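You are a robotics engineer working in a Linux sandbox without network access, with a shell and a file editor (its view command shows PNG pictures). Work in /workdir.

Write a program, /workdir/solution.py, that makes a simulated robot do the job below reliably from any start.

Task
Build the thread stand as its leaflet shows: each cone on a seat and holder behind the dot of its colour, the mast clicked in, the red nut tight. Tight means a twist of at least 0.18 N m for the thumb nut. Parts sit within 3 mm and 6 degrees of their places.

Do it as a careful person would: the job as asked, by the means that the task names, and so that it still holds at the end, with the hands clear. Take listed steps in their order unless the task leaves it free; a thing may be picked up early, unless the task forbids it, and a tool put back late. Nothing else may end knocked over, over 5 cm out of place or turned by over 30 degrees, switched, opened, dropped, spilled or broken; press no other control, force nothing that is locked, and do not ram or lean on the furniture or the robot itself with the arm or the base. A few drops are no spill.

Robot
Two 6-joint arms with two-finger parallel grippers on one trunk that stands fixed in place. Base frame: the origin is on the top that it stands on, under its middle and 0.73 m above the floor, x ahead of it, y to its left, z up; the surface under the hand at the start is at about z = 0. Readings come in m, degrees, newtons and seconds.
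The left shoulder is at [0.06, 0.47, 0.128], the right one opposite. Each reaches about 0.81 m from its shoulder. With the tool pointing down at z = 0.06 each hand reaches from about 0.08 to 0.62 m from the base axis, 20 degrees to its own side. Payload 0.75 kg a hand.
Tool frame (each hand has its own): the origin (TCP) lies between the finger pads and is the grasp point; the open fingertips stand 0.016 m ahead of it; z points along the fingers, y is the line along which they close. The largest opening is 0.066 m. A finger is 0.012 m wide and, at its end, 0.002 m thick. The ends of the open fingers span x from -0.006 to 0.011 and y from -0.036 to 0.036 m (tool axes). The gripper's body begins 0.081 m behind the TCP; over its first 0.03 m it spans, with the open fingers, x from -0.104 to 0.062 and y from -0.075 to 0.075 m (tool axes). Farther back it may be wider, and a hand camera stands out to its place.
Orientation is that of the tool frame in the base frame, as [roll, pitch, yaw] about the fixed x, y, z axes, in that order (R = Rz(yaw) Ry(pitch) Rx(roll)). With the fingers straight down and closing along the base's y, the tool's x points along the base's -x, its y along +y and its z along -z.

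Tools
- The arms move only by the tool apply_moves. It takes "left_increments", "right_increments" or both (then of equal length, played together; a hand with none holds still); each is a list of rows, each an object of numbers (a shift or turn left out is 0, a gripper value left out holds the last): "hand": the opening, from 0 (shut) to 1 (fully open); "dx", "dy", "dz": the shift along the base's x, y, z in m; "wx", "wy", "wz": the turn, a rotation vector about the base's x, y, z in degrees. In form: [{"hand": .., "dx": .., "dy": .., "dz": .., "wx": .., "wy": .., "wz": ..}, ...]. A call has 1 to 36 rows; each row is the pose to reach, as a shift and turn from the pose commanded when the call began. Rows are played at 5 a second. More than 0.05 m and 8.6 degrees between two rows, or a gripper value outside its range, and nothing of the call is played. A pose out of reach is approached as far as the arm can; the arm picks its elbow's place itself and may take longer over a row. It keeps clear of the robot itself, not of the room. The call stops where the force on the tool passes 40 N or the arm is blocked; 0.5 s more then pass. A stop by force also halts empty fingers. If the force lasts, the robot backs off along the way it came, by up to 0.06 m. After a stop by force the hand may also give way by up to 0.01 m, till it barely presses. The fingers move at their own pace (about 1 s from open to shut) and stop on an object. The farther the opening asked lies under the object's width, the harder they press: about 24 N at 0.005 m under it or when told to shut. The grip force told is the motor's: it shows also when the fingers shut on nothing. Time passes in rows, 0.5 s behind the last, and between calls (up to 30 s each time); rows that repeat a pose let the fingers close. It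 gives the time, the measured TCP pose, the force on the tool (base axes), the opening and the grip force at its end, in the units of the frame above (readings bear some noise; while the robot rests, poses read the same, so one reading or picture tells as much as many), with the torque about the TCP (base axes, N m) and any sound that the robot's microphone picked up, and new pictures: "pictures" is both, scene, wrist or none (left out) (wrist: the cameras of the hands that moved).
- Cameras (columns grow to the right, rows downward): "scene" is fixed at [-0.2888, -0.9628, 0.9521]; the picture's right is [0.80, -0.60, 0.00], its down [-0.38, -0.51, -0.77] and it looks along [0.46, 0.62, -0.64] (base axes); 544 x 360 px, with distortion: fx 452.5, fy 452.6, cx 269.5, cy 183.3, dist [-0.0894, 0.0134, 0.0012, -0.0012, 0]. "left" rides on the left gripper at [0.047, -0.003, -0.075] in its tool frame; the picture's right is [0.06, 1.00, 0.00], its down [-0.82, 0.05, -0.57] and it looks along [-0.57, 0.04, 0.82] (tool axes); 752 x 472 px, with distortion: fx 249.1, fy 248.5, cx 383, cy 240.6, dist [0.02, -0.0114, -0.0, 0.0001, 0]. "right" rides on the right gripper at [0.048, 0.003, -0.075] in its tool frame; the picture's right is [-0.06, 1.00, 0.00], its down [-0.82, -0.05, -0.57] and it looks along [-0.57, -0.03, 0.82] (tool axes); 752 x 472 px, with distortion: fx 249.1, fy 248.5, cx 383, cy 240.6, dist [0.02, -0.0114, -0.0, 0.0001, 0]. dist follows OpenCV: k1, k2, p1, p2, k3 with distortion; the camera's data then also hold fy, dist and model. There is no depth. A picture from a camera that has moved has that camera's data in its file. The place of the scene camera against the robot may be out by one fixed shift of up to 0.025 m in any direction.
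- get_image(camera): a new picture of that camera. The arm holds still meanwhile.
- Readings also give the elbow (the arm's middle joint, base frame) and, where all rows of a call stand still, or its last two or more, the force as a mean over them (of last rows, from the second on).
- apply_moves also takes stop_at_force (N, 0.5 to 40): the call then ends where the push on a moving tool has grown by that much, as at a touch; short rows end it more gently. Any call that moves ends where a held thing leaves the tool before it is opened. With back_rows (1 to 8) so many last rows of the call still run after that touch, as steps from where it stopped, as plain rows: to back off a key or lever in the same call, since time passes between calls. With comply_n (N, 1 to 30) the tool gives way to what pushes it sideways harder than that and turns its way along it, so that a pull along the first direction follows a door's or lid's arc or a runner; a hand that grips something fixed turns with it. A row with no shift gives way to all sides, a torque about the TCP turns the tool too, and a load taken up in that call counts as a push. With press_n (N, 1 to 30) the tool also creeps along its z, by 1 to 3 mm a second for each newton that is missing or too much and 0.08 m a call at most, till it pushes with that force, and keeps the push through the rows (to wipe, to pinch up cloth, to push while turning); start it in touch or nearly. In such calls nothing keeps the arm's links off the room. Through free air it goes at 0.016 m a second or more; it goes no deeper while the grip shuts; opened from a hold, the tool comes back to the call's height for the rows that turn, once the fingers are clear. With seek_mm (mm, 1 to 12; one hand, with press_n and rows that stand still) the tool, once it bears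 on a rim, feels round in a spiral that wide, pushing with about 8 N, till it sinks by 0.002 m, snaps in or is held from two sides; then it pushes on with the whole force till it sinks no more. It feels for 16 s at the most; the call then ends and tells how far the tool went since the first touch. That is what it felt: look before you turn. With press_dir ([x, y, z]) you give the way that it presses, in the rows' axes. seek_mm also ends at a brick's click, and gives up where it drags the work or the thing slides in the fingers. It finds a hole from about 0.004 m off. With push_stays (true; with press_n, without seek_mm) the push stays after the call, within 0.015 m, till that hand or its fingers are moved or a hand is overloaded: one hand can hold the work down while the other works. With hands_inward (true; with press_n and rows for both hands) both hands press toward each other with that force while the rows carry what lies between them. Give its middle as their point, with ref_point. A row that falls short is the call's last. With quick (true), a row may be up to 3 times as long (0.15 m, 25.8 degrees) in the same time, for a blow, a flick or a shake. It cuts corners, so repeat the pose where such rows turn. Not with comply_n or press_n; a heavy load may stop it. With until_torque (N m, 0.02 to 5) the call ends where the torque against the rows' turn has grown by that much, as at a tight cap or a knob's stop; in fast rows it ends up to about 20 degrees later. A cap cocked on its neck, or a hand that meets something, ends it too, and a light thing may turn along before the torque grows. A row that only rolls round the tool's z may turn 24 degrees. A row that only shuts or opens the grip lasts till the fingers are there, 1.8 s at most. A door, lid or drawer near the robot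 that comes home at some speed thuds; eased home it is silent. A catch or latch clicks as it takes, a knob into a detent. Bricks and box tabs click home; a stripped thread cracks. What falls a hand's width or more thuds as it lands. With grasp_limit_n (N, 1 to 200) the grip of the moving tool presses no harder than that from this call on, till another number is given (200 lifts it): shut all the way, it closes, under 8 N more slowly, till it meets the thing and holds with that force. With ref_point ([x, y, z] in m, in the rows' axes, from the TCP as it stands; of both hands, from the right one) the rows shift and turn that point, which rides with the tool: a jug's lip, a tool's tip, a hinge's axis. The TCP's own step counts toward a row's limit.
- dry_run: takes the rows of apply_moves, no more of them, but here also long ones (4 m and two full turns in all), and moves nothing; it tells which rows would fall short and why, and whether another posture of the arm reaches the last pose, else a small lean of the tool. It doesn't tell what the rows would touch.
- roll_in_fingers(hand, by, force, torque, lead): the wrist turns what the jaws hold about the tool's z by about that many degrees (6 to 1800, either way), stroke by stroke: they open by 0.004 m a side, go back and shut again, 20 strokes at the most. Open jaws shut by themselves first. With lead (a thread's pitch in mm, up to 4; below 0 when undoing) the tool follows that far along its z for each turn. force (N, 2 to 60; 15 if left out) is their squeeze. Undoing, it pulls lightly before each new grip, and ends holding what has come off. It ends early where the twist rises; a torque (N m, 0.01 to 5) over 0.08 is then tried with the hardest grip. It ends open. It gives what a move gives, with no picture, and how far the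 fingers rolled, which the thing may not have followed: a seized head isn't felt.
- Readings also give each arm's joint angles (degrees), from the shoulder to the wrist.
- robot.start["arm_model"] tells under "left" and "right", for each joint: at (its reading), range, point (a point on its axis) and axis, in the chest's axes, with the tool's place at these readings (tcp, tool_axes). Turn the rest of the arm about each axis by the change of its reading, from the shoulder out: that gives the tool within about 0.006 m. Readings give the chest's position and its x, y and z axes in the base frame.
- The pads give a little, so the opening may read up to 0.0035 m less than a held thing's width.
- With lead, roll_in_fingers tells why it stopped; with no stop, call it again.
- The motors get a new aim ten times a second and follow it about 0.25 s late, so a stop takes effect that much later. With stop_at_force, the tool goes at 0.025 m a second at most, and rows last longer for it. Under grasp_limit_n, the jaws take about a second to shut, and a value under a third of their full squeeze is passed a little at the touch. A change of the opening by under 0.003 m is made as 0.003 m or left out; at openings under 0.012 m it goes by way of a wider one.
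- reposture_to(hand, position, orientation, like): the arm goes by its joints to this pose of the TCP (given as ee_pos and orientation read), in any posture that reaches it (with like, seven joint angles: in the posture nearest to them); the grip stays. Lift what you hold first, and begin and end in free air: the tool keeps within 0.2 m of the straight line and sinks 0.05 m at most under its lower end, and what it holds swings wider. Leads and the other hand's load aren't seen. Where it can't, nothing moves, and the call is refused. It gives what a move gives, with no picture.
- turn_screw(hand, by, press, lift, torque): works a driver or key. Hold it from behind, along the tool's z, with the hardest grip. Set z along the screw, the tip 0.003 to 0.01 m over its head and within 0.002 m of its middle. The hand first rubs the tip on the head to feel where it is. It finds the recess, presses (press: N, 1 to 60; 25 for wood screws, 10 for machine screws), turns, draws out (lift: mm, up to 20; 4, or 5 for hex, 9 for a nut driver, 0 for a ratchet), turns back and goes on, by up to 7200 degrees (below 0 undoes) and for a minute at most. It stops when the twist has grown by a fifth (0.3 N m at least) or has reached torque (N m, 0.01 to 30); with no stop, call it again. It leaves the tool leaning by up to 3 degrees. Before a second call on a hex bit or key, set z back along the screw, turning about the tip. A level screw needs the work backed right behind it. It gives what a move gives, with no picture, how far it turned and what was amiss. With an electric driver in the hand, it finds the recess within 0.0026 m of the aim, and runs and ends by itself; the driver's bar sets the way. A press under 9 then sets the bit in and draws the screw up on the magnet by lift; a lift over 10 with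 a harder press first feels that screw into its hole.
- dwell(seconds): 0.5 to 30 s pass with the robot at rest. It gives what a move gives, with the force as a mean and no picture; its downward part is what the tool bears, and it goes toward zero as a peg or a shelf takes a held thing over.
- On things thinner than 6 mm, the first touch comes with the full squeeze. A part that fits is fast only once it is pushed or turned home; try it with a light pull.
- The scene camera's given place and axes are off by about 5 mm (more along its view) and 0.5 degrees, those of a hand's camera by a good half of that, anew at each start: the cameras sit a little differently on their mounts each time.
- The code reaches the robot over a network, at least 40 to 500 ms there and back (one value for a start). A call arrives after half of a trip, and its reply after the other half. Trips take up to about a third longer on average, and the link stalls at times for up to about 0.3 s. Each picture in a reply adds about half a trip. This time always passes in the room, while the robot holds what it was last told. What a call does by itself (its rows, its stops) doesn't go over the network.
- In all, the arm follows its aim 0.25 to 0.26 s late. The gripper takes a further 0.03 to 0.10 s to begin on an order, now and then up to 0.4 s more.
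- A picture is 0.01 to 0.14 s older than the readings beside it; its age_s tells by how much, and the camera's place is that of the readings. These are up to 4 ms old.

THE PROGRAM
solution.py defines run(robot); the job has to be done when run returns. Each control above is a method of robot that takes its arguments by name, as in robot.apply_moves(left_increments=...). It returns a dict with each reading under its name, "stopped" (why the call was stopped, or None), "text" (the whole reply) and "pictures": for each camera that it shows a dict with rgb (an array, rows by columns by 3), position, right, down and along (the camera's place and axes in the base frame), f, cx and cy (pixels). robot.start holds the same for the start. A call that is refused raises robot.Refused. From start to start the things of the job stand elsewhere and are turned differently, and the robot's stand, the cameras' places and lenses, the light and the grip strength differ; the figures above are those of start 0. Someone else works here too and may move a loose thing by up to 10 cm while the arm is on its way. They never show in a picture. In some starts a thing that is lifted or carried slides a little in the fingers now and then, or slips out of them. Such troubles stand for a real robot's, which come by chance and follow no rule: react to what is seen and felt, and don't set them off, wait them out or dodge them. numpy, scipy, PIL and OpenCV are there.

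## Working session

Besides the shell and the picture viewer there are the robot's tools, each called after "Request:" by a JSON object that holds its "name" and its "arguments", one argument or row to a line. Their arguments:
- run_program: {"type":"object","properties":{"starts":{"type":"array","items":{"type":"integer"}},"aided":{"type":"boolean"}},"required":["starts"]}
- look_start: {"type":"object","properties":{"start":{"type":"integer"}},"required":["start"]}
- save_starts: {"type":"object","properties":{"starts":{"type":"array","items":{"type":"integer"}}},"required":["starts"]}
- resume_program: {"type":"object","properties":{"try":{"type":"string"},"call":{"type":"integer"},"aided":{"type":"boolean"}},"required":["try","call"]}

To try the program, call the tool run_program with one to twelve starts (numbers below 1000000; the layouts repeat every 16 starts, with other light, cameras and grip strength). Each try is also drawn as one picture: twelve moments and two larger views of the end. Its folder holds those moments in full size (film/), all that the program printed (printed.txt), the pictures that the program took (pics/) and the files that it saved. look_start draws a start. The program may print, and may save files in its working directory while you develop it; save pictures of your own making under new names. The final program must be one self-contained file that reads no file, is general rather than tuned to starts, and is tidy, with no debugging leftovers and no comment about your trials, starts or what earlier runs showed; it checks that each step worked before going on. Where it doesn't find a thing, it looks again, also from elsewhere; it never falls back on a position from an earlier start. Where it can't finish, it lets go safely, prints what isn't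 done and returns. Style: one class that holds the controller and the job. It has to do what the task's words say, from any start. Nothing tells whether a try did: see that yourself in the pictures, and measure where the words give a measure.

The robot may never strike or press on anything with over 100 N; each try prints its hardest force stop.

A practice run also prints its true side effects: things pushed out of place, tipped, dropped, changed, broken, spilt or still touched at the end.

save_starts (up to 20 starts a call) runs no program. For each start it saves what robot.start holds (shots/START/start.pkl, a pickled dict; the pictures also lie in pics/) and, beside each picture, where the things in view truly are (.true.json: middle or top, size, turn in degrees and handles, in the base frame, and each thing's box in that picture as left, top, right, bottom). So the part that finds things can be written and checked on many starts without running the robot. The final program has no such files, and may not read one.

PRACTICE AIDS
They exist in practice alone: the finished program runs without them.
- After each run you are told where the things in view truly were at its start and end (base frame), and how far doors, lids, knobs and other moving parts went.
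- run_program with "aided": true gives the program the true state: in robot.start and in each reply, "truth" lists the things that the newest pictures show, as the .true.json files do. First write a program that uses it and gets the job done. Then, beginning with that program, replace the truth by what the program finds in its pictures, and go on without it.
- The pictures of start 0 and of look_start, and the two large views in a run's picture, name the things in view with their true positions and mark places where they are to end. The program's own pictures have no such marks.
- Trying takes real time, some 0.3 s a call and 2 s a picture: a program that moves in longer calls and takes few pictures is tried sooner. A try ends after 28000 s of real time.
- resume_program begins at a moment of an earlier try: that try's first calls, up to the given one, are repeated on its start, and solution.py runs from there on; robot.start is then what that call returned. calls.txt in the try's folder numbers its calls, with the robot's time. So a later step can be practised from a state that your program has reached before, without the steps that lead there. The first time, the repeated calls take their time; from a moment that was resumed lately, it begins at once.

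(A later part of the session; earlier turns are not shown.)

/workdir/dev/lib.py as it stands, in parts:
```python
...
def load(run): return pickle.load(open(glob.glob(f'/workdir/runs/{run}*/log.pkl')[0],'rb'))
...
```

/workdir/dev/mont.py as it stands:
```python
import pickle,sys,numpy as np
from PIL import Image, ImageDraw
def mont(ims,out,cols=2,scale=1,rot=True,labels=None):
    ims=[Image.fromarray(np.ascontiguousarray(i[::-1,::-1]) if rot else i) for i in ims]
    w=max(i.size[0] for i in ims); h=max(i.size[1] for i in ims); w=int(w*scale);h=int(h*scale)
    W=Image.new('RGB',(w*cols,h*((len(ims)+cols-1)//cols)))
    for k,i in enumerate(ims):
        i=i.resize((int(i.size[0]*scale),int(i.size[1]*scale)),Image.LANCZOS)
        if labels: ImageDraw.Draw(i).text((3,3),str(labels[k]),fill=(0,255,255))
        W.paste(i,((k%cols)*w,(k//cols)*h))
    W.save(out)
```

```bash
cd /workdir; cat dev/tail.py; cat dev/summ.py; for s in 212 220 213; do echo == $s; awk '/PLAN nut/{f=1} f' runs/036_start$s/dbg.txt | cut -c1-170 | tail -40; done
```

```text
# ======== dev only
import pickle, time, traceback, os
class _Log:
    def __init__(s, robot):
        s.r = robot; s.start = robot.start; s.Refused = robot.Refused; s.calls = [("start", {}, s.slim(robot.start))]
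    def slim(s, r):
        r = dict(r); r['pictures'] = {k: dict(p, rgb=cv2.imencode('.png', p['rgb'], [cv2.IMWRITE_PNG_COMPRESSION, 1])[1]) for k, p in (r.get('pictures') or {}).items() if k != 'scene'}; return r
    def __getattr__(s, name):
        def f(**kw):
            key = next((k for k in kw if k.endswith('_increments')), None)
            if _ARMED and key and len(kw[key]) > 3:
                rows = kw[key]; k = int(_RNG.integers(1, len(rows))); w = _ARMED.pop(); dbg('DROP at row', k, 'of', len(rows))
                rows = rows[:k + 2]; rows[k]['hand'] = min(1, (w + .012) / .066); rows += [dict(rows[-1], hand=rows[k]['hand'])] * 2
                getattr(s.r, name)(**{key: rows[:36]}); s.calls.append((name, {key: rows}, s.calls[-1][2]))
                kw = {key: [{'hand': 0.0}] * 2}; r = dict(getattr(s.r, name)(**kw), stopped='drop'); s.calls.append((name, kw, s.slim(r))); return r
            r = getattr(s.r, name)(**kw); s.calls.append((name, kw, s.slim(r)))
            if r.get('stopped'): dbg('STOP', name, r['stopped'])
            return r
        return f
_L = None; _ARMED = []; _DROPS = {}; _RNG = None
def dbg(*a):
    with np.printoptions(precision=2, suppress=True, linewidth=200), open('dbg.txt', 'a') as f:
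        print('[%d %.0fs]' % (len(_L.calls) - 1, _L.calls[-1][2].get('time_s', 0)), *a, file=f)
def run(robot):
    global _L, _RNG
    _RNG = np.random.default_rng(int(robot.start['left_ee_pos'][0] * 1e4) + int(time.time()) % 1000)
    _L = _Log(robot); t = time.time()
    try:
        b = ThreadStandBuilder.__new__(ThreadStandBuilder)
        if _RESUME:
            b.__dict__.update(pickle.load(open(_RESUME, 'rb'))); b.robot = _L; b.survey = lambda: None
            for x in b.obstacles(): x.kind = x.kind.replace('next kit', 'other kits'); x.shape = SHAPES[x.kind]; x.lost = getattr(x, 'lost', False); x.failures = []; b.clicked = False; b.current = None
            if not b.block: b.split_mast()
            done = [s.part for s in b.sites]; b.sites = []; b.lay_out_sites(); b.lay_out_sites = lambda: None
            for s, p in zip(b.sites, done): s.part = p
        else: b.__init__(_L)
        b.build()
    except Exception: print('EXC'); dbg(traceback.format_exc()[-600:])
    pickle.dump(_L.calls, open('log.pkl', 'wb')); pickle.dump(_LOOKS, open('looks.pkl', 'wb')); print('real %.0f cpu %.0f' % (time.time() - t, time.process_time()))
def _wrap(name, after):
    f = getattr(ThreadStandBuilder, name, None)
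    if f is None: return
    def g(self, *a, **k):
        t = time.process_time(); r = f(self, *a, **k); after(self, r, time.process_time() - t, *a, **k); return r
    setattr(ThreadStandBuilder, name, g)
_RESUME = None
_wrap('survey', lambda s, r, t: dbg('survey %.1fs' % t, s.plate.pose[:2, 3] * 1000, (inverse(s.plate.pose) @ s.leaflet.pose)[:2, 3] * 1000, *[np.r_[a.errors[:9] / DEG] for a in s.arms.values()]))
_wrap('route', lambda s, r, t, *a: dbg('route %.2fs' % t, a[3:], None if r is None else len(r)) if r is None or t > 2 else 0)
_inst = ThreadStandBuilder.install
def _install(s, site, early):
    pickle.dump({k: v for k, v in s.__dict__.items() if k != 'robot' and not callable(v)}, open('state_%d.pkl' % (len(_L.calls) - 1), 'wb')); return _inst(s, site, early)
ThreadStandBuilder.install = _install
_LOOKS = {}
def _rec(s, v, t, arm):
    _LOOKS[len(_L.calls) - 1] = dict(side=arm.side, mount=arm.mount, errors=arm.errors, lens=(arm.focal, arm.centre), held=arm.held and (arm.held.part.kind, arm.held.pose, arm.held.part.colour),
        things=[(t.kind, t.pose, t.colour, t.placed) for t in s.obstacles()])
_wrap('look', _rec)
_align = ThreadStandBuilder.align
def _al(s, arm, site):
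    p = arm.held.part
    if _DROPS.get(p.kind, 0) > 0 and not getattr(p, 'dropped', 0): _DROPS[p.kind] -= 1; p.dropped = 1; _ARMED.append(p.shape.width)
    return _align(s, arm, site)
ThreadStandBuilder.align = _al
_MISS = {}
_lower = ThreadStandBuilder.lower
def _lo(s, arm, home, depth):
    p = arm.held.part
    if _MISS.get(p.kind, 0) > 0 and depth > 0:
        _MISS[p.kind] -= 1; d = _RNG.choice([-5, -3.5, 3.5, 5]); x, y = home[:2, 1]; dbg('MISS', d); home = shift(d * MM * y, -d * MM * x) @ home
    return _lower(s, arm, home, depth)
ThreadStandBuilder.lower = _lo
"one-screen summary of runs"
import sys,glob,re,numpy as np
for d in sorted(sum((glob.glob(f'/workdir/runs/{a}*') for a in sys.argv[1:]),[]),key=lambda d:(d.split('/')[-1][:3],int(d.split('start')[1]))):
    L=open(d+'/dbg.txt').read().split('\n'); out=[]
    nums=lambda l:np.array([float(x) for x in l.split('[')[2].split(']')[0].split()])
    for l in L:
        w=l.split()
        if len(w)<3 or not l.startswith('['): continue
        k=w[2]; at=w[0][1:]
        if k=='PLAN': cur=w[3]; out.append(f"{w[3][:2]}{'L' if 'left' in l else ''}{w[-3] if w[-3]!='0' else ''}{'>t' if w[-1]=='table' else ''}")
        elif k in('STOP',): out.append(f"<{at} {l.split('hand): ')[-1][:42] if 'hand)' in l else l[14:70]}>")
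        elif k=='SETBACK': out.append(f"<{at} SB {' '.join(w[3:])}>")
        elif k=='again': out.append(f"<{at} again {' '.join(w[3:])}>")
        elif k=='BLOCKED': out.append(f"<{at} blocked {w[3]}>")
        elif k=='in' and (np.abs(nums(l)[:3]).max()>2.5 or np.abs(nums(l)[3:]).max()>3 or float(w[4])<.5): out.append(f"<{at} hand {w[4]} {nums(l).round().astype(int)}>")
        elif k=='placed' and (float(w[3])<.55 or np.abs(nums(l)[:3]).max()>2.5): out.append(f"<{at} placed {w[3]} {nums(l).round().astype(int)}>")
        elif k=='at' and np.abs(nums(l)[:3]).max()>2.6: out.append(f"<{at} grasp {nums(l)[:3].round().astype(int)}>")
        elif k=='plate' and w[3]=='None': out.append('np')
        elif k=='press' and w[3]!='15': out.append(f'<press {w[3]}>')
        elif k=='TIGHT': out.append('TIGHT '+w[3])
        elif k=='route' and w[-1]=='None': out.append('nr')
        elif k=='fallen': out.append(f"<{at} F {w[3]} {nums(l).round().astype(int) if l.count('[')>1 else ''}>")
        elif k=='MISS': out.append(f'<{at} MISS {w[3]}>')
        elif k=='DROP': out.append(f'<{at} DROP {w[5]}/{w[7]}>')
        elif k=='UNFINISHED': out.append(' '.join(w[2:]))
        elif k=='Traceback': out.append('EXC '+[x for x in L if x][-1])
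    print(d.split('/')[-1],' '.join(out),'\n')
== 212
[350 608s] lowered [-0.42 -0.89 12.55  1.35 -1.34  0.06] -5
[351 610s] lowered [-0.5  -0.77 17.39  1.82 -1.86 -0.13] -10
[351 610s] BLOCKED 7
[354 613s] mast 0.75 162 [-0.04  0.39  0.16  0.09  0.1  -0.1 ]
[356 615s] in hand 0.85 34 [-0.05  0.01  0.1  -0.01 -0.15  0.  ]
[356 615s] align [ 0.33  1.27  1.7   0.11 -0.1   0.05]
[357 616s] mouth [-0.28 -0.33  0.91 -0.11  0.1  -0.04]
[358 618s] lowered [-0.46  0.27  1.31 -0.12  0.09 -0.11] 0
[359 620s] turn 9 [408.02 -84.06 205.76] 69 [-15.4, -21.6, -10.4] -0.02 0.0303
[364 635s] turn 22 [408.02 -84.3  202.14] 76 [-14.3, -17.8, -4.4] 0.05 0.03
[370 651s] turn 22 [408.07 -83.88 207.56] 76 [-15.0, -19.8, -1.4] 0.06 0.0303
[376 668s] turn 23 [407.81 -83.97 206.26] 76 [-14.5, -17.4, 0.6] 0.12 0.0307
[380 681s] turn 23 [407.24 -83.94 200.56] 76 [-17.6, -21.9, -5.0] 0.07 0.03
[384 696s] turn 23 [407.54 -83.79 201.76] 75 [-15.1, -20.8, -4.9] -0.01 0.0307
[390 714s] turn 23 [409.08 -84.39 201.01] 75 [-15.3, -21.0, -4.3] 0.11 0.0307
[394 724s] STOP apply_moves stopped in row 4 (right hand): the torque grew by the amount asked; the commanded pose is now the measured one
[394 724s] turn 23 [408.2  -85.25 196.42] -68 [-15.5, -15.1, -7.9] -0.17 0.03
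[395 725s] tight -0.09 -65
[396 726s] tight 0.08 -62
[397 727s] tight 0.02 -59
[398 728s] tight -0.0 -56
[399 729s] tight 0.03 -53
[400 730s] tight 0.01 -50
[401 730s] tight -0.01 -47
[402 732s] tight 0.06 -44
[408 743s] turn 23 [407.91 -82.42 202.06] 77 [-14.4, -20.3, -6.1] 0.03 0.0307
[413 760s] turn 23 [408.2  -83.61 199.2 ] 77 [-15.7, -19.7, -4.7] 0.12 0.0307
[419 778s] turn 23 [408.82 -84.81 199.99] 77 [-15.7, -20.4, -3.9] 0.13 0.03
[425 792s] turn 23 [409.51 -83.9  199.1 ] 76 [-12.6, -18.9, -1.5] 0.15 0.0307
[431 807s] turn 23 [409.37 -84.14 197.79] 77 [-7.7, -10.8, 0.4] 0.15 0.0307
[437 825s] turn 23 [407.51 -84.09 197.82] 77 [-14.5, -20.1, -4.3] 0.08 0.03
[441 840s] turn 23 [407.92 -83.88 196.7 ] 76 [-13.8, -20.1, -4.0] 0.27 0.0307
[445 849s] STOP apply_moves stopped in row 3 (right hand): the torque grew by the amount asked; the commanded pose is now the measured one
[445 849s] turn 23 [408.26 -84.37 199.86] -82 [-16.8, -16.1, -11.4] -0.32 0.0307
[446 850s] tight -0.1 -81
[447 851s] tight 0.08 -78
[448 852s] tight 0.34 -76
[449 853s] tight 0.41 -74
[449 853s] TIGHT True
[452 856s] placed 0.94 [ 0.05 -0.55  2.02  0.02 -0.01 -0.01]
== 220
[434 748s] width 30.4
[436 750s] in hand 0.91 33 [-0.07  0.72  0.27 -0.07  0.15 -0.01]
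[438 757s] mast 0.87 205 [-1.04 -1.45  0.15 -0.11  0.07  0.02]
[440 759s] in hand 0.91 33 [ 0.18  0.06 -0.18 -0.06  0.03 -0.  ]
[440 759s] align [ 0.89  0.4  -3.51 -0.27  0.05 -0.02]
[440 759s] MISS -3.5
[442 761s] mouth [-0.    0.19 -0.42  0.01 -0.18  0.01]
[443 763s] lowered [-0.05 -0.55  6.68  0.41 -0.54  0.01] 0
[444 764s] lowered [ 0.16 -0.64 11.46  0.81 -0.9  -0.09] -5
[445 766s] lowered [ 0.09 -0.7  16.13  1.48 -1.57 -0.08] -10
[445 766s] BLOCKED 6
[448 772s] mast 0.83 163 [ 0.19  0.81 -0.35 -0.14 -0.02 -0.04]
[450 774s] in hand 0.88 33 [ 0.28 -0.07 -0.39 -0.02 -0.41 -0.  ]
[450 774s] align [ 0.84  1.47 -3.45 -0.53  0.26 -0.01]
[453 777s] mouth [-0.19  0.58  4.19  0.43 -0.36 -0.09]
[454 779s] lowered [ 0.51 -0.21  1.95  0.23 -0.25 -0.2 ] 0
[455 786s] turn 27 [ 408.25 -129.08  205.98] 146 [13.9, 12.5, 6.0] 0.1 0.0304
[461 810s] turn 43 [ 408.31 -129.59  204.88] 139 [16.6, 15.9, 10.2] 0.06 0.0308
[467 832s] turn 43 [ 408.15 -129.68  203.3 ] 138 [17.4, 17.5, 9.3] 0.06 0.0308
[473 855s] turn 43 [ 408.23 -129.08  202.79] 145 [18.0, 16.8, 10.3] 0.05 0.0304
[479 877s] turn 43 [ 408.18 -129.62  200.3 ] 144 [13.6, 12.7, 4.9] 0.07 0.0304
[486 902s] turn 43 [ 408.11 -129.86  197.62] 144 [0.8, 1.1, -6.3] 0.07 0.0304
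[494 929s] turn 43 [ 408.34 -130.48  202.59] 143 [7.3, 7.2, 4.6] 0.11 0.0304
[499 949s] STOP apply_moves stopped in row 28 (right hand): the torque grew by the amount asked; the commanded pose is now the measured one
[499 949s] turn 43 [ 408.61 -130.14  197.54] 32 [8.1, 6.9, 6.9] -0.21 0.0304
[500 950s] tight 0.14 33
[501 951s] tight 0.12 36
[502 952s] tight 0.22 39
[503 953s] tight 0.24 41
[504 954s] tight 0.3 44
[505 955s] tight 0.34 47
[506 956s] tight 0.3 50
[507 957s] tight 0.43 53
[513 970s] STOP apply_moves stopped in row 2 (right hand): the torque grew by the amount asked; the commanded pose is now the measured one
[513 970s] turn 43 [ 408.64 -129.48  196.51] -153 [6.8, 7.1, 6.6] -0.43 0.0301
[514 970s] tight -0.03 -152
[515 972s] tight 0.34 -151
[516 972s] tight 0.56 -148
[516 972s] TIGHT True
[519 976s] placed 0.92 [ 0.13 -0.15  1.46 -0.01  0.01 -0.  ]
== 213
[342 608s] PLAN nut [ 198.04 -248.95] right 0 2.65 nut
[344 614s] locate nut 0.98 [-1.11  0.02 -0.77  0.15  0.01  0.01]
[346 616s] locate nut 0.94 [ 0.17 -0.3  -0.    0.02 -0.01 -0.  ]
[347 618s] at grasp [-0.55  0.1   0.07 -0.09  0.06  0.01]
[348 619s] width 30.0
[350 622s] in hand 0.91 33 [-0.07  0.54  0.25  0.   -0.07 -0.02]
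[352 629s] mast 0.78 92 [-0.43 -0.33  0.56 -0.06 -0.15 -0.12]
[354 631s] in hand 0.91 33 [-0.08 -0.05  0.13  0.06  0.01  0.  ]
[354 631s] align [ 1.02 -1.18 -0.26 -0.06  0.21 -0.02]
[354 631s] MISS -5.0
[357 634s] mouth [-0.31  0.58  0.27  0.14  0.12  0.25]
[358 636s] lowered [-0.68  0.22  5.92  0.82 -0.65  0.24] 0
[359 638s] lowered [-0.91 -0.34  8.17  0.78 -0.87  0.27] -5
[360 640s] lowered [-0.73 -0.31 10.27  0.88 -1.06  0.2 ] -10
[361 645s] turn 22 [ 413.34 -171.78  205.93] 141 [19.7, 19.4, 5.2] 0.08 0.03
[368 669s] turn 43 [ 413.49 -175.56  203.6 ] 141 [18.2, 14.4, 6.0] 0.06 0.03
[376 693s] turn 43 [ 413.62 -175.92  203.37] 141 [15.3, 13.4, 6.3] 0.06 0.03
[383 716s] turn 43 [ 413.45 -175.98  201.51] 141 [17.9, 15.6, 6.3] 0.06 0.03
[391 741s] turn 43 [ 413.39 -175.39  198.93] 141 [12.0, 9.7, -2.0] 0.08 0.03
[399 766s] turn 43 [ 413.51 -173.98  200.13] 141 [15.7, 14.1, 0.9] 0.11 0.03
[406 790s] turn 43 [ 413.71 -174.88  197.31] 141 [17.7, 15.1, 5.2] 0.07 0.03
[412 816s] turn 43 [ 413.56 -175.7   200.82] 141 [10.9, 7.6, 3.1] 0.05 0.03
[417 833s] STOP apply_moves stopped in row 11 (right hand): the torque grew by the amount asked; the commanded pose is now the measured one
[417 833s] turn 43 [ 413.28 -173.88  199.54] -93 [-3.1, -2.1, 0.0] -0.21 0.03
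[418 834s] tight 0.1 -91
[419 835s] tight 0.19 -88
[420 836s] tight 0.26 -85
[421 837s] tight 0.29 -83
[422 838s] tight 0.31 -80
[423 839s] tight 0.37 -77
[424 840s] tight 0.38 -74
[424 840s] TIGHT True
[427 844s] placed 0.96 [ 0.54  0.4  -0.65 -0.   -0.    0.  ]
```

```bash
cd /workdir; ls runs | tail -30
```

```text
033_start206
033_start207
033_start208
033_start209
033_start210
033_start211
034_start201
034_start206
035_start212
035_start213
035_start214
035_start215
035_start216
035_start217
035_start218
035_start219
035_start220
035_start221
036_start212
036_start213
036_start217
036_start218
036_start219
036_start220
036_start221
036_start222
037_start212
038_start212
039_start220
040_start220
```

```bash
cd /workdir; cat solution.py; ls runs/040_start220 runs/039_start220; cat runs/040_start220/printed.txt | head -40; tail -5 runs/040_start220/calls.txt | cut -c1-250; cat dev/lib.py | head -60
```

```text
def run(robot):
    def show(tag, r):
        print(tag, r["time_s"], r["right_ee_pos"], r["right_contact_force"], [l for l in r["text"].split("\n") if "heard" in l], r["stopped"])
    def press(n):
        show("press %d" % n, robot.apply_moves(right_increments=[{"dz": 0.0}] * 8, press_n=n, press_dir=[0, 0, -1]))
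    show("start", robot.start)
    press(24)
    for n in (1, 2, 4, 6, 9, 12):
        show("pull %d" % n, robot.apply_moves(right_increments=[{"dz": 0.0}] * 10, press_n=n, press_dir=[0, 0, 1]))
        press(24)
    for up in (3, 5, 7, 9):
        show("up %d" % up, robot.apply_moves(right_increments=[{"dz": up * 1e-3}] * 4))
        press(24)
runs/039_start220:
calls.txt
film
film.png
pics
printed.txt
solution.py

runs/040_start220:
calls.txt
film
film.png
printed.txt
solution.py
start 809.8 [0.4097, -0.1288, 0.2226] [17.2, 16.4, 11.1] [] None
press 24 812.0 [0.4089, -0.1296, 0.2215] [15.2, 12.9, 31.3] [] None
pull 1 814.6 [0.4091, -0.1295, 0.2214] [-7.3, -9.3, -0.6] [] None
press 24 816.9 [0.4088, -0.1295, 0.2206] [3.8, 2.3, 4.1] [] stopped in row 8 (right hand): the force on the tool passed its limit at 40 N (the readings are from after the stop); the commanded pose is now the measured one
pull 2 819.5 [0.4088, -0.1295, 0.221] [-15.7, -14.1, -17.1] [] None
press 24 821.7 [0.4088, -0.1299, 0.2199] [9.0, 6.5, 29.9] [] None
pull 4 824.3 [0.409, -0.1298, 0.2199] [-15.2, -14.2, -16.0] [] None
press 24 826.5 [0.4089, -0.1298, 0.2187] [9.4, 7.5, 30.4] [] None
pull 6 829.1 [0.409, -0.1297, 0.2189] [-15.1, -13.9, -15.8] [] None
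press 24 831.3 [0.4089, -0.1294, 0.2175] [9.5, 8.2, 29.6] [] None
pull 9 833.9 [0.4089, -0.1293, 0.2178] [-16.6, -16.0, -21.8] [] None
press 24 836.1 [0.4089, -0.1294, 0.2167] [9.9, 9.8, 27.7] [] None
pull 12 838.7 [0.409, -0.129, 0.2172] [-18.5, -16.9, -25.5] [] None
press 24 840.9 [0.4088, -0.1291, 0.2159] [10.2, 9.4, 25.5] [] None
up 3 842.3 [0.4088, -0.1291, 0.2159] [0.6, -0.5, 13.5] [] None
press 24 844.5 [0.4094, -0.129, 0.215] [8.6, 7.4, 36.0] [] None
up 5 845.9 [0.409, -0.1293, 0.215] [-7.9, -8.1, 12.4] [] None
press 24 847.8 [0.4102, -0.1284, 0.2067] [3.9, 4.7, 5.2] [] stopped in row 7 (right hand): the force on the tool passed its limit at 40 N (the readings are from after the stop); the commanded pose is now the measured one
up 7 849.2 [0.4098, -0.1288, 0.2069] [-13.5, -12.7, -11.0] [] None
press 24 851.4 [0.4102, -0.1283, 0.2061] [7.2, 6.4, 32.2] [] None
up 9 852.8 [0.41, -0.1286, 0.2062] [-8.7, -8.4, 8.2] [] None
press 24 855.0 [0.4101, -0.1285, 0.2061] [1.3, 0.4, 29.5] [] None
478 847.8 s apply_moves
479 849.2 s apply_moves
480 851.4 s apply_moves
481 852.8 s apply_moves
482 855.0 s apply_moves
"""offline helpers: load the build, logs"""
import sys,pickle,glob,time,os
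sys.path[:0]=['/workdir','/workdir/dev']
import build as B
from build import *
from mont import mont
np.set_printoptions(precision=2,suppress=True,linewidth=190)
B.dbg=lambda *a:None
def fat(r): return dict(r,pictures={k:dict(p,rgb=cv2.imdecode(p['rgb'],1)) for k,p in r['pictures'].items()})
def load(run): return pickle.load(open(glob.glob(f'/workdir/runs/{run}*/log.pkl')[0],'rb'))
class One:
    "a robot that answers with a given reply"
    def __init__(s,start): s.start=start; s.reply=start
    def apply_moves(s,**k): return s.reply
def draw(view,things,others=(),k=1,col=(0,0,255)):
    im=cv2.resize(view.image.clip(0,255).astype(np.uint8),None,fx=k,fy=k,interpolation=cv2.INTER_CUBIC)
    for t in things:
        _,px,n,_=visible_outline(view,t.shape,t.pose,[o for o in [*things,*others] if o is not t])
        if len(px)==0: continue
        off,s=nearest_edges(view,px,n,2)
        for a,o,g in zip(px,off,s): cv2.circle(im,tuple(((a+.5)*k-.5).round().astype(int)),1 if k>1 else 0,col if abs(o)<.9 and g>3 else (255,0,255),-1)
    return im
class Replay:
    "answers with the logged replies, in order"
    Refused=type('Refused',(Exception,),{})
    def __init__(s,calls): s.calls=calls; s.start=fat(calls[0][2]); s.i=0
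    def __getattr__(s,name):
        def f(**kw):
            s.i+=1
            if s.i>=len(s.calls): raise StopIteration
            return fat(s.calls[s.i][2])
        return f
KIND={'cone seat':'seat','cone holder':'holder','overlock thread cone':'cone','square mast':'mast','thread guide bar':'bar','brass collar':'collar','thumb nut':'nut'}
def truth_of(calls):
    T={}
    for n,k,r in calls:
        for t in r.get('truth') or []:
            if t['name'] in KIND and not any(u['name']==t['name'] and np.linalg.norm(np.subtract(u['centre'],t['centre']))<.01 for u in T.values()): T[len(T)]=t
    return list(T.values())
def views_of(calls,upto=999):
    "all pictures of a log as views, calibrated on the plate"
    rb=One(fat(calls[0][2])); b=ThreadStandBuilder(rb); V=[]
    for i,(n,k,r) in enumerate(calls[1:upto],1):
        for h in r['pictures']:
            rb.reply=fat(r); V.append(b.look(b.arms[h])); V[-1].i=i
    for v in V:
        d=find_dots(b.place_view(v))
        if d:
            if b.plate is None: b.plate=thing('plate',d[0])
            if b.sight_plate(v,d[0]) is not None: b.calibrate()
    return b,[b.place_view(v) for v in V]
def crop(view,things,others=(),k=4,size=(94,118),at=None):
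    im=draw(view,things,others,k); c=project(view,apply(things[0].pose,things[0].shape.middle if at is None else np.array(at)))[0]
    r,cc=int(np.clip(c[1]-size[1]/2,0,472-size[1])),int(np.clip(c[0]-size[0]/2,0,752-size[0]))
    return im[r*k:(r+size[1])*k,cc*k:(cc+size[0])*k]
def tune(build,params,obs,steps=(1,.4),spread=(9,9,.6,.3,.3,9)):
    "coordinate descent on shape parameters; obs: (view,pose)"
    def score(p):
        sh=build(p); tot=0
        for k,(v,pose) in enumerate(obs):
```

```bash
cd /workdir; dev/x <<'E'
import pickle
for r,a,b in (('036_start212',357,453),('036_start220',453,520)):
    L=pickle.load(open(f'/workdir/runs/{r}/log.pkl','rb'))
    print(r)
    for i in range(a,min(b,len(L))):
        n,kw,rep=L[i]
        if n!='apply_moves': continue
        rows=kw.get('right_increments')
        l=rows[-1]
        print(i,len(rows),'hand' in rows[0] and round(rows[0]['hand'],2),'dz %.1f'%(l.get('dz',0)*1000),np.round(np.array(rep['right_ee_pos'])*1000,1),rep['right_contact_force'],rep['right_width'],[s for s in rep['text'].split('\n') if 'heard' in s])
E
```

```text
036_start212
357 2 False dz -5.3 [407.1 -76.8 239.3] [17.3, 20.0, 8.9] 0.0307 []
358 5 False dz -11.2 [406.9 -76.2 229.2] [17.2, 17.1, 8.5] 0.0307 []
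359 9 False dz -20.1 [407.  -75.4 227.7] [-15.4, -21.6, -10.4] 0.0303 []
360 2 0.65 dz 0.0 [406.9 -74.7 227.5] [-8.2, -11.6, -4.1] 0.0437 []
361 21 False dz 0.7 [409.2 -75.7 228. ] [-17.5, -15.6, -10.0] 0.0437 []
362 2 False dz 18.1 [408.4 -76.4 225.6] [15.1, 15.7, 5.6] 0.0437 []
363 2 0.0 dz 0.0 [408.3 -76.6 225.6] [12.6, 14.4, -0.3] 0.0303 []
364 22 False dz -20.0 [407.4 -75.4 223.9] [-14.3, -17.8, -4.4] 0.03 []
365 2 0.65 dz 0.0 [408.3 -74.5 225.9] [4.3, 3.9, 5.6] 0.0429 []
366 22 False dz 1.1 [410.  -77.8 227.5] [-17.1, -15.4, -11.1] 0.0429 []
367 2 False dz -1.0 [410.  -76.9 222.9] [0.3, 0.4, 1.7] 0.0429 []
368 2 False dz 26.4 [408.1 -77.8 229. ] [3.8, 2.9, -6.3] 0.0429 []
369 2 0.0 dz 0.0 [408.5 -77.1 231.1] [25.0, 22.9, 8.7] 0.0303 []
370 22 False dz -27.5 [407.2 -75.2 229.4] [-15.0, -19.8, -1.4] 0.0303 []
371 2 0.65 dz 0.0 [406.7 -73.5 225.3] [1.7, -0.1, 3.5] 0.0433 []
372 23 False dz 1.0 [408.5 -75.4 225.6] [-17.9, -16.1, -9.9] 0.0433 []
373 2 False dz 6.6 [408.9 -77.5 222.3] [12.6, 13.0, 7.6] 0.0433 []
374 2 False dz 18.5 [409.5 -76.7 229.7] [-0.9, 0.1, -7.5] 0.0433 []
375 2 0.0 dz 0.0 [409.2 -76.9 230. ] [8.6, 6.8, -0.2] 0.0307 []
376 23 False dz -28.8 [406.7 -75.6 228.2] [-14.5, -17.4, 0.6] 0.0307 []
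377 2 0.65 dz 0.0 [407.2 -74.8 223.6] [-9.5, -13.9, -5.2] 0.0429 []
378 23 False dz 1.0 [408.9 -76.7 223.7] [-18.0, -17.0, -11.0] 0.0429 []
379 2 0.0 dz 0.0 [409.4 -76.7 223.6] [12.5, 12.5, 15.6] 0.03 []
380 23 False dz -0.5 [406.5 -75.3 222.4] [-17.6, -21.9, -5.0] 0.03 []
381 2 0.65 dz 0.0 [407.6 -75.1 223. ] [-4.8, -7.0, -0.2] 0.0429 []
382 23 False dz 1.0 [408.9 -77.  224.6] [-18.4, -16.8, -11.0] 0.0429 []
383 2 0.0 dz 0.0 [409.4 -76.6 224.8] [-18.4, -17.0, -6.3] 0.0307 []
384 23 False dz -1.6 [406.7 -75.1 223.6] [-15.1, -20.8, -4.9] 0.0307 []
385 2 0.65 dz 0.0 [407.1 -75.2 223.7] [-10.5, -13.3, -5.6] 0.0425 []
386 23 False dz 1.0 [409.9 -77.  224.3] [-18.0, -17.1, -10.4] 0.0425 []
387 2 False dz 19.5 [407.8 -76.9 224. ] [2.0, 1.4, -5.3] 0.0425 []
388 2 False dz -19.7 [409.  -75.4 223.9] [1.5, 1.3, 3.7] 0.0425 []
389 2 0.0 dz 0.0 [408.1 -75.3 224.2] [-9.8, -10.3, -0.1] 0.0307 []
390 23 False dz -1.6 [408.1 -75.8 222.9] [-15.3, -21.0, -4.3] 0.0307 []
391 2 0.65 dz 0.0 [408.  -74.7 222.5] [-13.2, -18.7, -10.4] 0.0425 []
392 23 False dz 1.0 [409.8 -76.5 222.8] [-18.8, -17.2, -10.1] 0.0425 []
393 2 0.0 dz 0.0 [409.9 -76.6 218.8] [-19.9, -18.5, -8.4] 0.03 []
394 23 False dz -1.1 [408.7 -78.1 219. ] [-15.5, -15.1, -7.9] 0.03 []
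395 2 False dz 33.7 [408.6 -75.4 234.4] [-3.3, -4.2, -11.2] 0.03 ['heard: pop']
396 2 False dz -4.7 [408.5 -76.  231.8] [17.9, 18.7, 6.2] 0.03 []
397 2 False dz -0.1 [409.2 -77.5 231.6] [21.7, 20.7, 8.6] 0.03 []
398 2 False dz -0.1 [409.  -77.3 231.7] [20.7, 20.1, 8.4] 0.03 []
399 2 False dz -0.0 [409.  -77.6 231.6] [21.3, 20.9, 8.0] 0.03 []
400 2 False dz -0.1 [408.5 -78.1 231.7] [20.1, 19.3, 8.6] 0.03 []
401 2 False dz -0.3 [408.7 -77.9 231.7] [19.4, 19.6, 7.7] 0.03 []
402 2 False dz 0.2 [408.8 -77.8 231.7] [15.3, 13.6, 2.6] 0.03 []
403 2 0.65 dz 0.0 [408.  -77.7 234.3] [15.3, 14.9, 6.3] 0.0429 []
404 7 False dz -18.8 [408.5 -76.8 234.6] [-18.8, -16.5, -11.4] 0.0429 []
405 2 False dz -13.7 [409.3 -77.9 221.5] [2.9, 2.4, 5.8] 0.0429 []
406 2 False dz 25.0 [408.4 -76.6 223.8] [1.5, 0.2, -7.0] 0.0429 []
407 2 0.0 dz 0.0 [408.1 -76.4 225.2] [21.9, 21.6, 9.8] 0.0307 []
408 23 False dz -21.4 [407.2 -73.5 223.8] [-14.4, -20.3, -6.1] 0.0307 []
409 2 0.65 dz 0.0 [407.  -73.3 223.9] [-11.1, -15.0, -7.3] 0.0425 []
410 23 False dz 1.1 [408.6 -75.6 225. ] [-19.3, -17.0, -11.1] 0.0425 []
411 2 False dz -1.8 [409.4 -76.6 224.1] [-18.6, -17.4, -10.7] 0.0425 []
412 2 0.0 dz 0.0 [410.  -76.5 222.3] [-17.3, -16.4, -5.6] 0.0307 []
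413 23 False dz -2.5 [407.4 -74.9 221. ] [-15.7, -19.7, -4.7] 0.0307 []
414 2 0.65 dz 0.0 [407.9 -74.4 221.5] [-13.4, -19.2, -9.3] 0.0425 []
415 23 False dz 1.1 [409.4 -76.3 218.8] [3.7, 4.3, 4.4] 0.0425 []
416 2 False dz 22.3 [408.  -78.6 224.7] [3.7, 5.2, -2.4] 0.0425 []
417 2 False dz -21.4 [409.7 -76.7 223. ] [-18.6, -16.8, -10.3] 0.0425 []
418 2 0.0 dz 0.0 [410.  -76.8 222.9] [-1.9, -0.9, 3.4] 0.03 []
419 23 False dz -2.2 [408.  -76.1 221.8] [-15.7, -20.4, -3.9] 0.03 []
420 2 0.65 dz 0.0 [408.1 -75.2 221.2] [-15.0, -19.9, -9.2] 0.0429 []
421 23 False dz 1.1 [410.8 -76.2 222. ] [-17.9, -16.9, -10.4] 0.0429 []
422 2 False dz 19.4 [407.4 -78.  221.7] [21.2, 20.7, 10.6] 0.0429 []
423 2 False dz -19.5 [409.6 -76.6 222.3] [-17.4, -17.0, -10.4] 0.0429 []
424 2 0.0 dz 0.0 [409.8 -76.4 222. ] [14.9, 13.6, 18.5] 0.0307 []
425 23 False dz -2.1 [408.6 -75.1 220.9] [-12.6, -18.9, -1.5] 0.0307 []
426 2 0.65 dz 0.0 [408.4 -74.7 220.7] [-1.1, -0.4, 4.4] 0.0429 []
427 23 False dz 1.1 [409.8 -76.2 221.5] [-18.9, -17.4, -11.3] 0.0429 []
428 2 False dz 19.3 [408.4 -77.4 221.2] [22.3, 21.3, 10.8] 0.0429 []
429 2 False dz 0.0 [408.9 -77.5 221.2] [21.9, 21.0, 10.9] 0.0429 []
430 2 0.0 dz 0.0 [408.8 -77.6 221.1] [21.5, 21.1, 8.5] 0.0307 []
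431 23 False dz -21.1 [408.5 -75.4 219.6] [-7.7, -10.8, 0.4] 0.0307 []
432 2 0.65 dz 0.0 [408.6 -74.  219.3] [-13.7, -18.9, -10.3] 0.0425 []
433 23 False dz 1.1 [410.  -75.9 219.4] [-19.3, -17.3, -10.8] 0.0425 []
434 2 False dz 20.4 [408.3 -77.7 219.7] [17.0, 18.0, 6.8] 0.0425 []
435 2 False dz 0.8 [410.4 -76.8 220.9] [22.5, 21.8, 10.3] 0.0425 []
436 2 0.0 dz 0.0 [410.3 -77.2 221. ] [1.5, 1.4, 0.3] 0.03 []
437 23 False dz -21.5 [406.6 -75.3 219.6] [-14.5, -20.1, -4.3] 0.03 []
438 2 0.65 dz 0.0 [407.2 -74.4 220.1] [-14.2, -19.7, -10.6] 0.0429 []
439 23 False dz 1.1 [408.9 -76.2 221.1] [-17.8, -17.2, -10.8] 0.0429 []
440 2 0.0 dz 0.0 [409.4 -76.3 219.7] [-16.5, -15.9, -5.6] 0.0307 []
441 23 False dz -2.5 [407.  -75.1 218.5] [-13.8, -20.1, -4.0] 0.0307 []
442 2 0.65 dz 0.0 [407.  -74.7 218.4] [-2.6, -4.7, -0.5] 0.0429 []
443 23 False dz 1.1 [409.5 -76.2 219.9] [-16.7, -15.5, -9.7] 0.0429 []
444 2 0.0 dz 0.0 [410.1 -76.5 218.4] [-3.9, -4.0, 0.6] 0.0307 []
445 23 False dz -1.5 [408.8 -77.3 222.3] [-16.8, -16.1, -11.4] 0.0307 []
446 2 False dz 22.5 [409.2 -76.8 222.2] [23.3, 23.7, 8.6] 0.0307 []
447 2 False dz -0.1 [409.1 -76.8 222.2] [23.5, 21.7, 8.2] 0.0307 []
448 2 False dz -0.1 [408.5 -77.2 222. ] [23.4, 22.1, 8.6] 0.0307 []
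449 2 False dz -0.1 [408.5 -77.3 222.1] [22.8, 20.6, 8.8] 0.0307 []
450 2 0.64 dz 0.0 [408.2 -77.7 226.3] [13.7, 12.8, 5.6] 0.0414 []
451 3 False dz 3.6 [408.6 -77.1 251.6] [-17.9, -17.0, -11.8] 0.0414 []
452 1 False dz 0.0 [408.7 -77.  251.6] [-16.6, -16.5, -12.2] 0.0414 []
036_start220
453 2 False dz 18.0 [ 409.4 -125.9  238.2] [15.8, 16.4, 6.3] 0.0304 []
454 6 False dz -14.0 [ 410.  -126.8  225.4] [18.1, 17.7, 10.2] 0.0304 []
455 27 False dz -2.0 [ 409.6 -128.2  223.7] [13.9, 12.5, 6.0] 0.0304 []
456 2 0.65 dz 0.0 [ 409.4 -128.1  223.8] [12.1, 11.8, 6.6] 0.0434 []
457 36 False dz 0.7 [ 407.4 -125.8  223.6] [19.0, 18.6, 10.1] 0.0434 []
458 8 False dz -0.1 [ 409.1 -128.5  223.8] [18.0, 16.9, 9.2] 0.0434 []
459 2 0.0 dz 0.0 [ 408.7 -128.2  223.9] [9.2, 10.6, 0.5] 0.0308 []
460 36 False dz -2.4 [ 410.7 -128.6  222.7] [16.7, 16.8, 9.8] 0.0308 []
461 7 False dz -0.3 [ 409.7 -128.8  222.6] [16.6, 15.9, 10.2] 0.0308 []
462 2 0.65 dz 0.0 [ 409.8 -128.6  222.2] [17.2, 15.6, 9.2] 0.0427 []
463 36 False dz 1.1 [ 407.5 -126.4  222.7] [10.5, 11.3, 3.1] 0.0427 []
464 7 False dz -0.1 [ 408.5 -128.2  221.7] [8.7, 9.4, 1.7] 0.0427 []
465 2 0.0 dz 0.0 [ 408.6 -128.3  221.9] [6.0, 6.0, 1.0] 0.0308 []
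466 36 False dz -1.6 [ 410.8 -128.5  221.3] [18.1, 17.9, 8.5] 0.0308 []
467 7 False dz -0.3 [ 409.6 -128.9  221. ] [17.4, 17.5, 9.3] 0.0308 []
468 2 0.65 dz 0.0 [ 409.7 -128.8  220.5] [16.0, 15.4, 8.8] 0.0427 []
469 36 False dz 1.1 [ 409.1 -127.3  221.6] [16.6, 15.6, 7.7] 0.0427 []
470 6 False dz -0.1 [ 409.1 -128.5  221.7] [15.9, 15.1, 8.0] 0.0427 []
471 2 0.0 dz 0.0 [ 408.8 -128.2  221.7] [16.5, 16.6, 7.3] 0.0304 []
472 36 False dz -2.5 [ 410.3 -128.4  220.6] [17.3, 17.2, 10.4] 0.0304 []
473 7 False dz -0.3 [ 409.5 -128.4  220.5] [18.0, 16.8, 10.3] 0.0304 []
474 2 0.65 dz 0.0 [ 409.4 -128.6  219.5] [17.3, 17.0, 8.8] 0.0434 []
475 36 False dz 1.1 [ 408.3 -126.2  219.4] [17.7, 18.4, 9.1] 0.0434 []
476 7 False dz -0.1 [ 409.2 -128.4  219.4] [10.9, 11.5, 3.6] 0.0434 []
477 2 0.0 dz 0.0 [ 409.  -128.3  219.5] [10.6, 12.5, 2.3] 0.0304 []
478 36 False dz -1.5 [ 410.5 -128.4  218.2] [18.6, 17.9, 9.5] 0.0304 []
479 7 False dz -0.3 [ 409.5 -128.9  218. ] [13.6, 12.7, 4.9] 0.0304 []
480 2 0.65 dz 0.0 [ 409.4 -128.9  218.1] [16.4, 15.6, 8.5] 0.0434 []
481 36 False dz 1.1 [ 407.7 -127.1  218.5] [18.1, 18.1, 9.4] 0.0434 []
482 7 False dz -0.1 [ 407.8 -128.   218.7] [17.8, 17.7, 8.7] 0.0434 []
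483 2 False dz -16.3 [ 408.8 -128.8  217.2] [-10.8, -11.2, -6.6] 0.0434 []
484 2 0.0 dz 0.0 [ 408.8 -128.5  216.1] [-4.6, -4.7, -1.0] 0.0304 []
485 36 False dz 15.8 [ 410.5 -128.6  215.5] [4.2, 6.0, -1.2] 0.0304 []
486 7 False dz -0.3 [ 409.5 -129.1  215.3] [0.8, 1.1, -6.3] 0.0304 []
487 2 0.65 dz 0.0 [ 409.3 -129.4  215.6] [2.0, 2.5, -3.5] 0.0434 []
488 36 False dz 1.1 [ 408.7 -127.8  219.5] [15.9, 17.1, 8.2] 0.0434 []
489 7 False dz -0.1 [ 409.3 -129.3  219. ] [17.1, 17.6, 9.5] 0.0434 []
490 2 False dz -20.8 [ 409.  -129.   214.8] [-2.7, -2.8, 2.1] 0.0434 []
491 2 False dz 22.9 [ 408.2 -129.5  222.1] [18.4, 16.9, 9.3] 0.0434 []
492 2 0.0 dz 0.0 [ 407.6 -128.7  222.1] [12.8, 13.2, 3.6] 0.0304 []
493 36 False dz -5.4 [ 410.7 -129.6  220.9] [13.9, 13.7, 10.6] 0.0304 []
494 7 False dz -0.3 [ 409.6 -129.7  220.3] [7.3, 7.2, 4.6] 0.0304 []
495 2 0.65 dz 0.0 [ 409.5 -129.7  220.4] [8.3, 6.5, 3.7] 0.0434 []
496 36 False dz 1.1 [ 408.8 -126.4  216.1] [18.1, 17.7, 9.3] 0.0434 []
497 7 False dz -0.1 [ 409.1 -128.1  216.3] [16.5, 17.4, 8.0] 0.0434 []
498 2 0.0 dz 0.0 [ 409.  -128.2  216. ] [12.3, 13.6, 2.4] 0.0304 []
499 36 False dz -1.5 [ 410.8 -127.6  215.2] [8.1, 6.9, 6.9] 0.0304 []
500 2 False dz 5.7 [ 410.8 -127.6  215.3] [-18.4, -19.2, -13.3] 0.0304 []
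501 2 False dz -0.0 [ 410.7 -127.6  215.4] [-18.3, -17.9, -12.1] 0.0301 []
502 2 False dz -0.0 [ 410.7 -127.6  215.5] [-16.5, -17.3, -11.4] 0.0301 []
503 2 False dz -0.0 [ 410.8 -127.6  215.5] [-12.1, -12.2, -8.5] 0.0301 []
504 2 False dz 2.4 [ 410.8 -127.5  215.5] [-5.6, -6.4, -3.8] 0.0297 []
505 2 False dz 10.5 [ 410.9 -127.5  215.6] [6.4, 4.9, -2.0] 0.0297 []
506 2 False dz 3.8 [ 410.8 -127.6  215.7] [15.5, 14.4, -0.1] 0.0297 []
507 2 False dz -0.0 [ 410.7 -127.7  215.7] [14.5, 12.3, -0.3] 0.0297 []
508 2 0.65 dz 0.0 [ 409.9 -129.4  225.4] [8.6, 7.2, 1.4] 0.043 []
509 31 False dz -0.3 [ 407.4 -130.8  233.3] [10.0, 9.0, 5.9] 0.043 []
510 3 False dz -14.2 [ 409.  -127.5  214.8] [18.3, 17.3, 9.7] 0.043 []
511 2 False dz 0.5 [ 408.6 -127.9  214.6] [18.5, 17.9, 9.1] 0.043 []
512 2 0.0 dz 0.0 [ 408.7 -128.1  214.2] [17.0, 16.9, 8.2] 0.0301 []
513 36 False dz 0.0 [ 408.8 -128.2  214.2] [6.8, 7.1, 6.6] 0.0301 []
514 2 False dz 25.8 [ 408.1 -128.8  219.2] [-4.7, -3.6, -10.9] 0.0297 ['heard: pop']
515 2 False dz -23.5 [ 408.7 -129.5  222.6] [-5.5, -5.0, -0.4] 0.0297 []
516 2 False dz -0.0 [ 408.4 -128.6  222.6] [-3.2, -5.3, -0.2] 0.0297 []
517 2 0.64 dz 0.0 [ 408.1 -127.7  220.4] [-15.4, -14.6, -10.3] 0.042 []
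518 4 False dz 36.9 [ 408.8 -127.6  256.2] [-17.3, -16.9, -13.6] 0.042 []
519 1 False dz 0.0 [ 408.8 -127.5  256.4] [-15.6, -17.4, -12.7] 0.042 []
```

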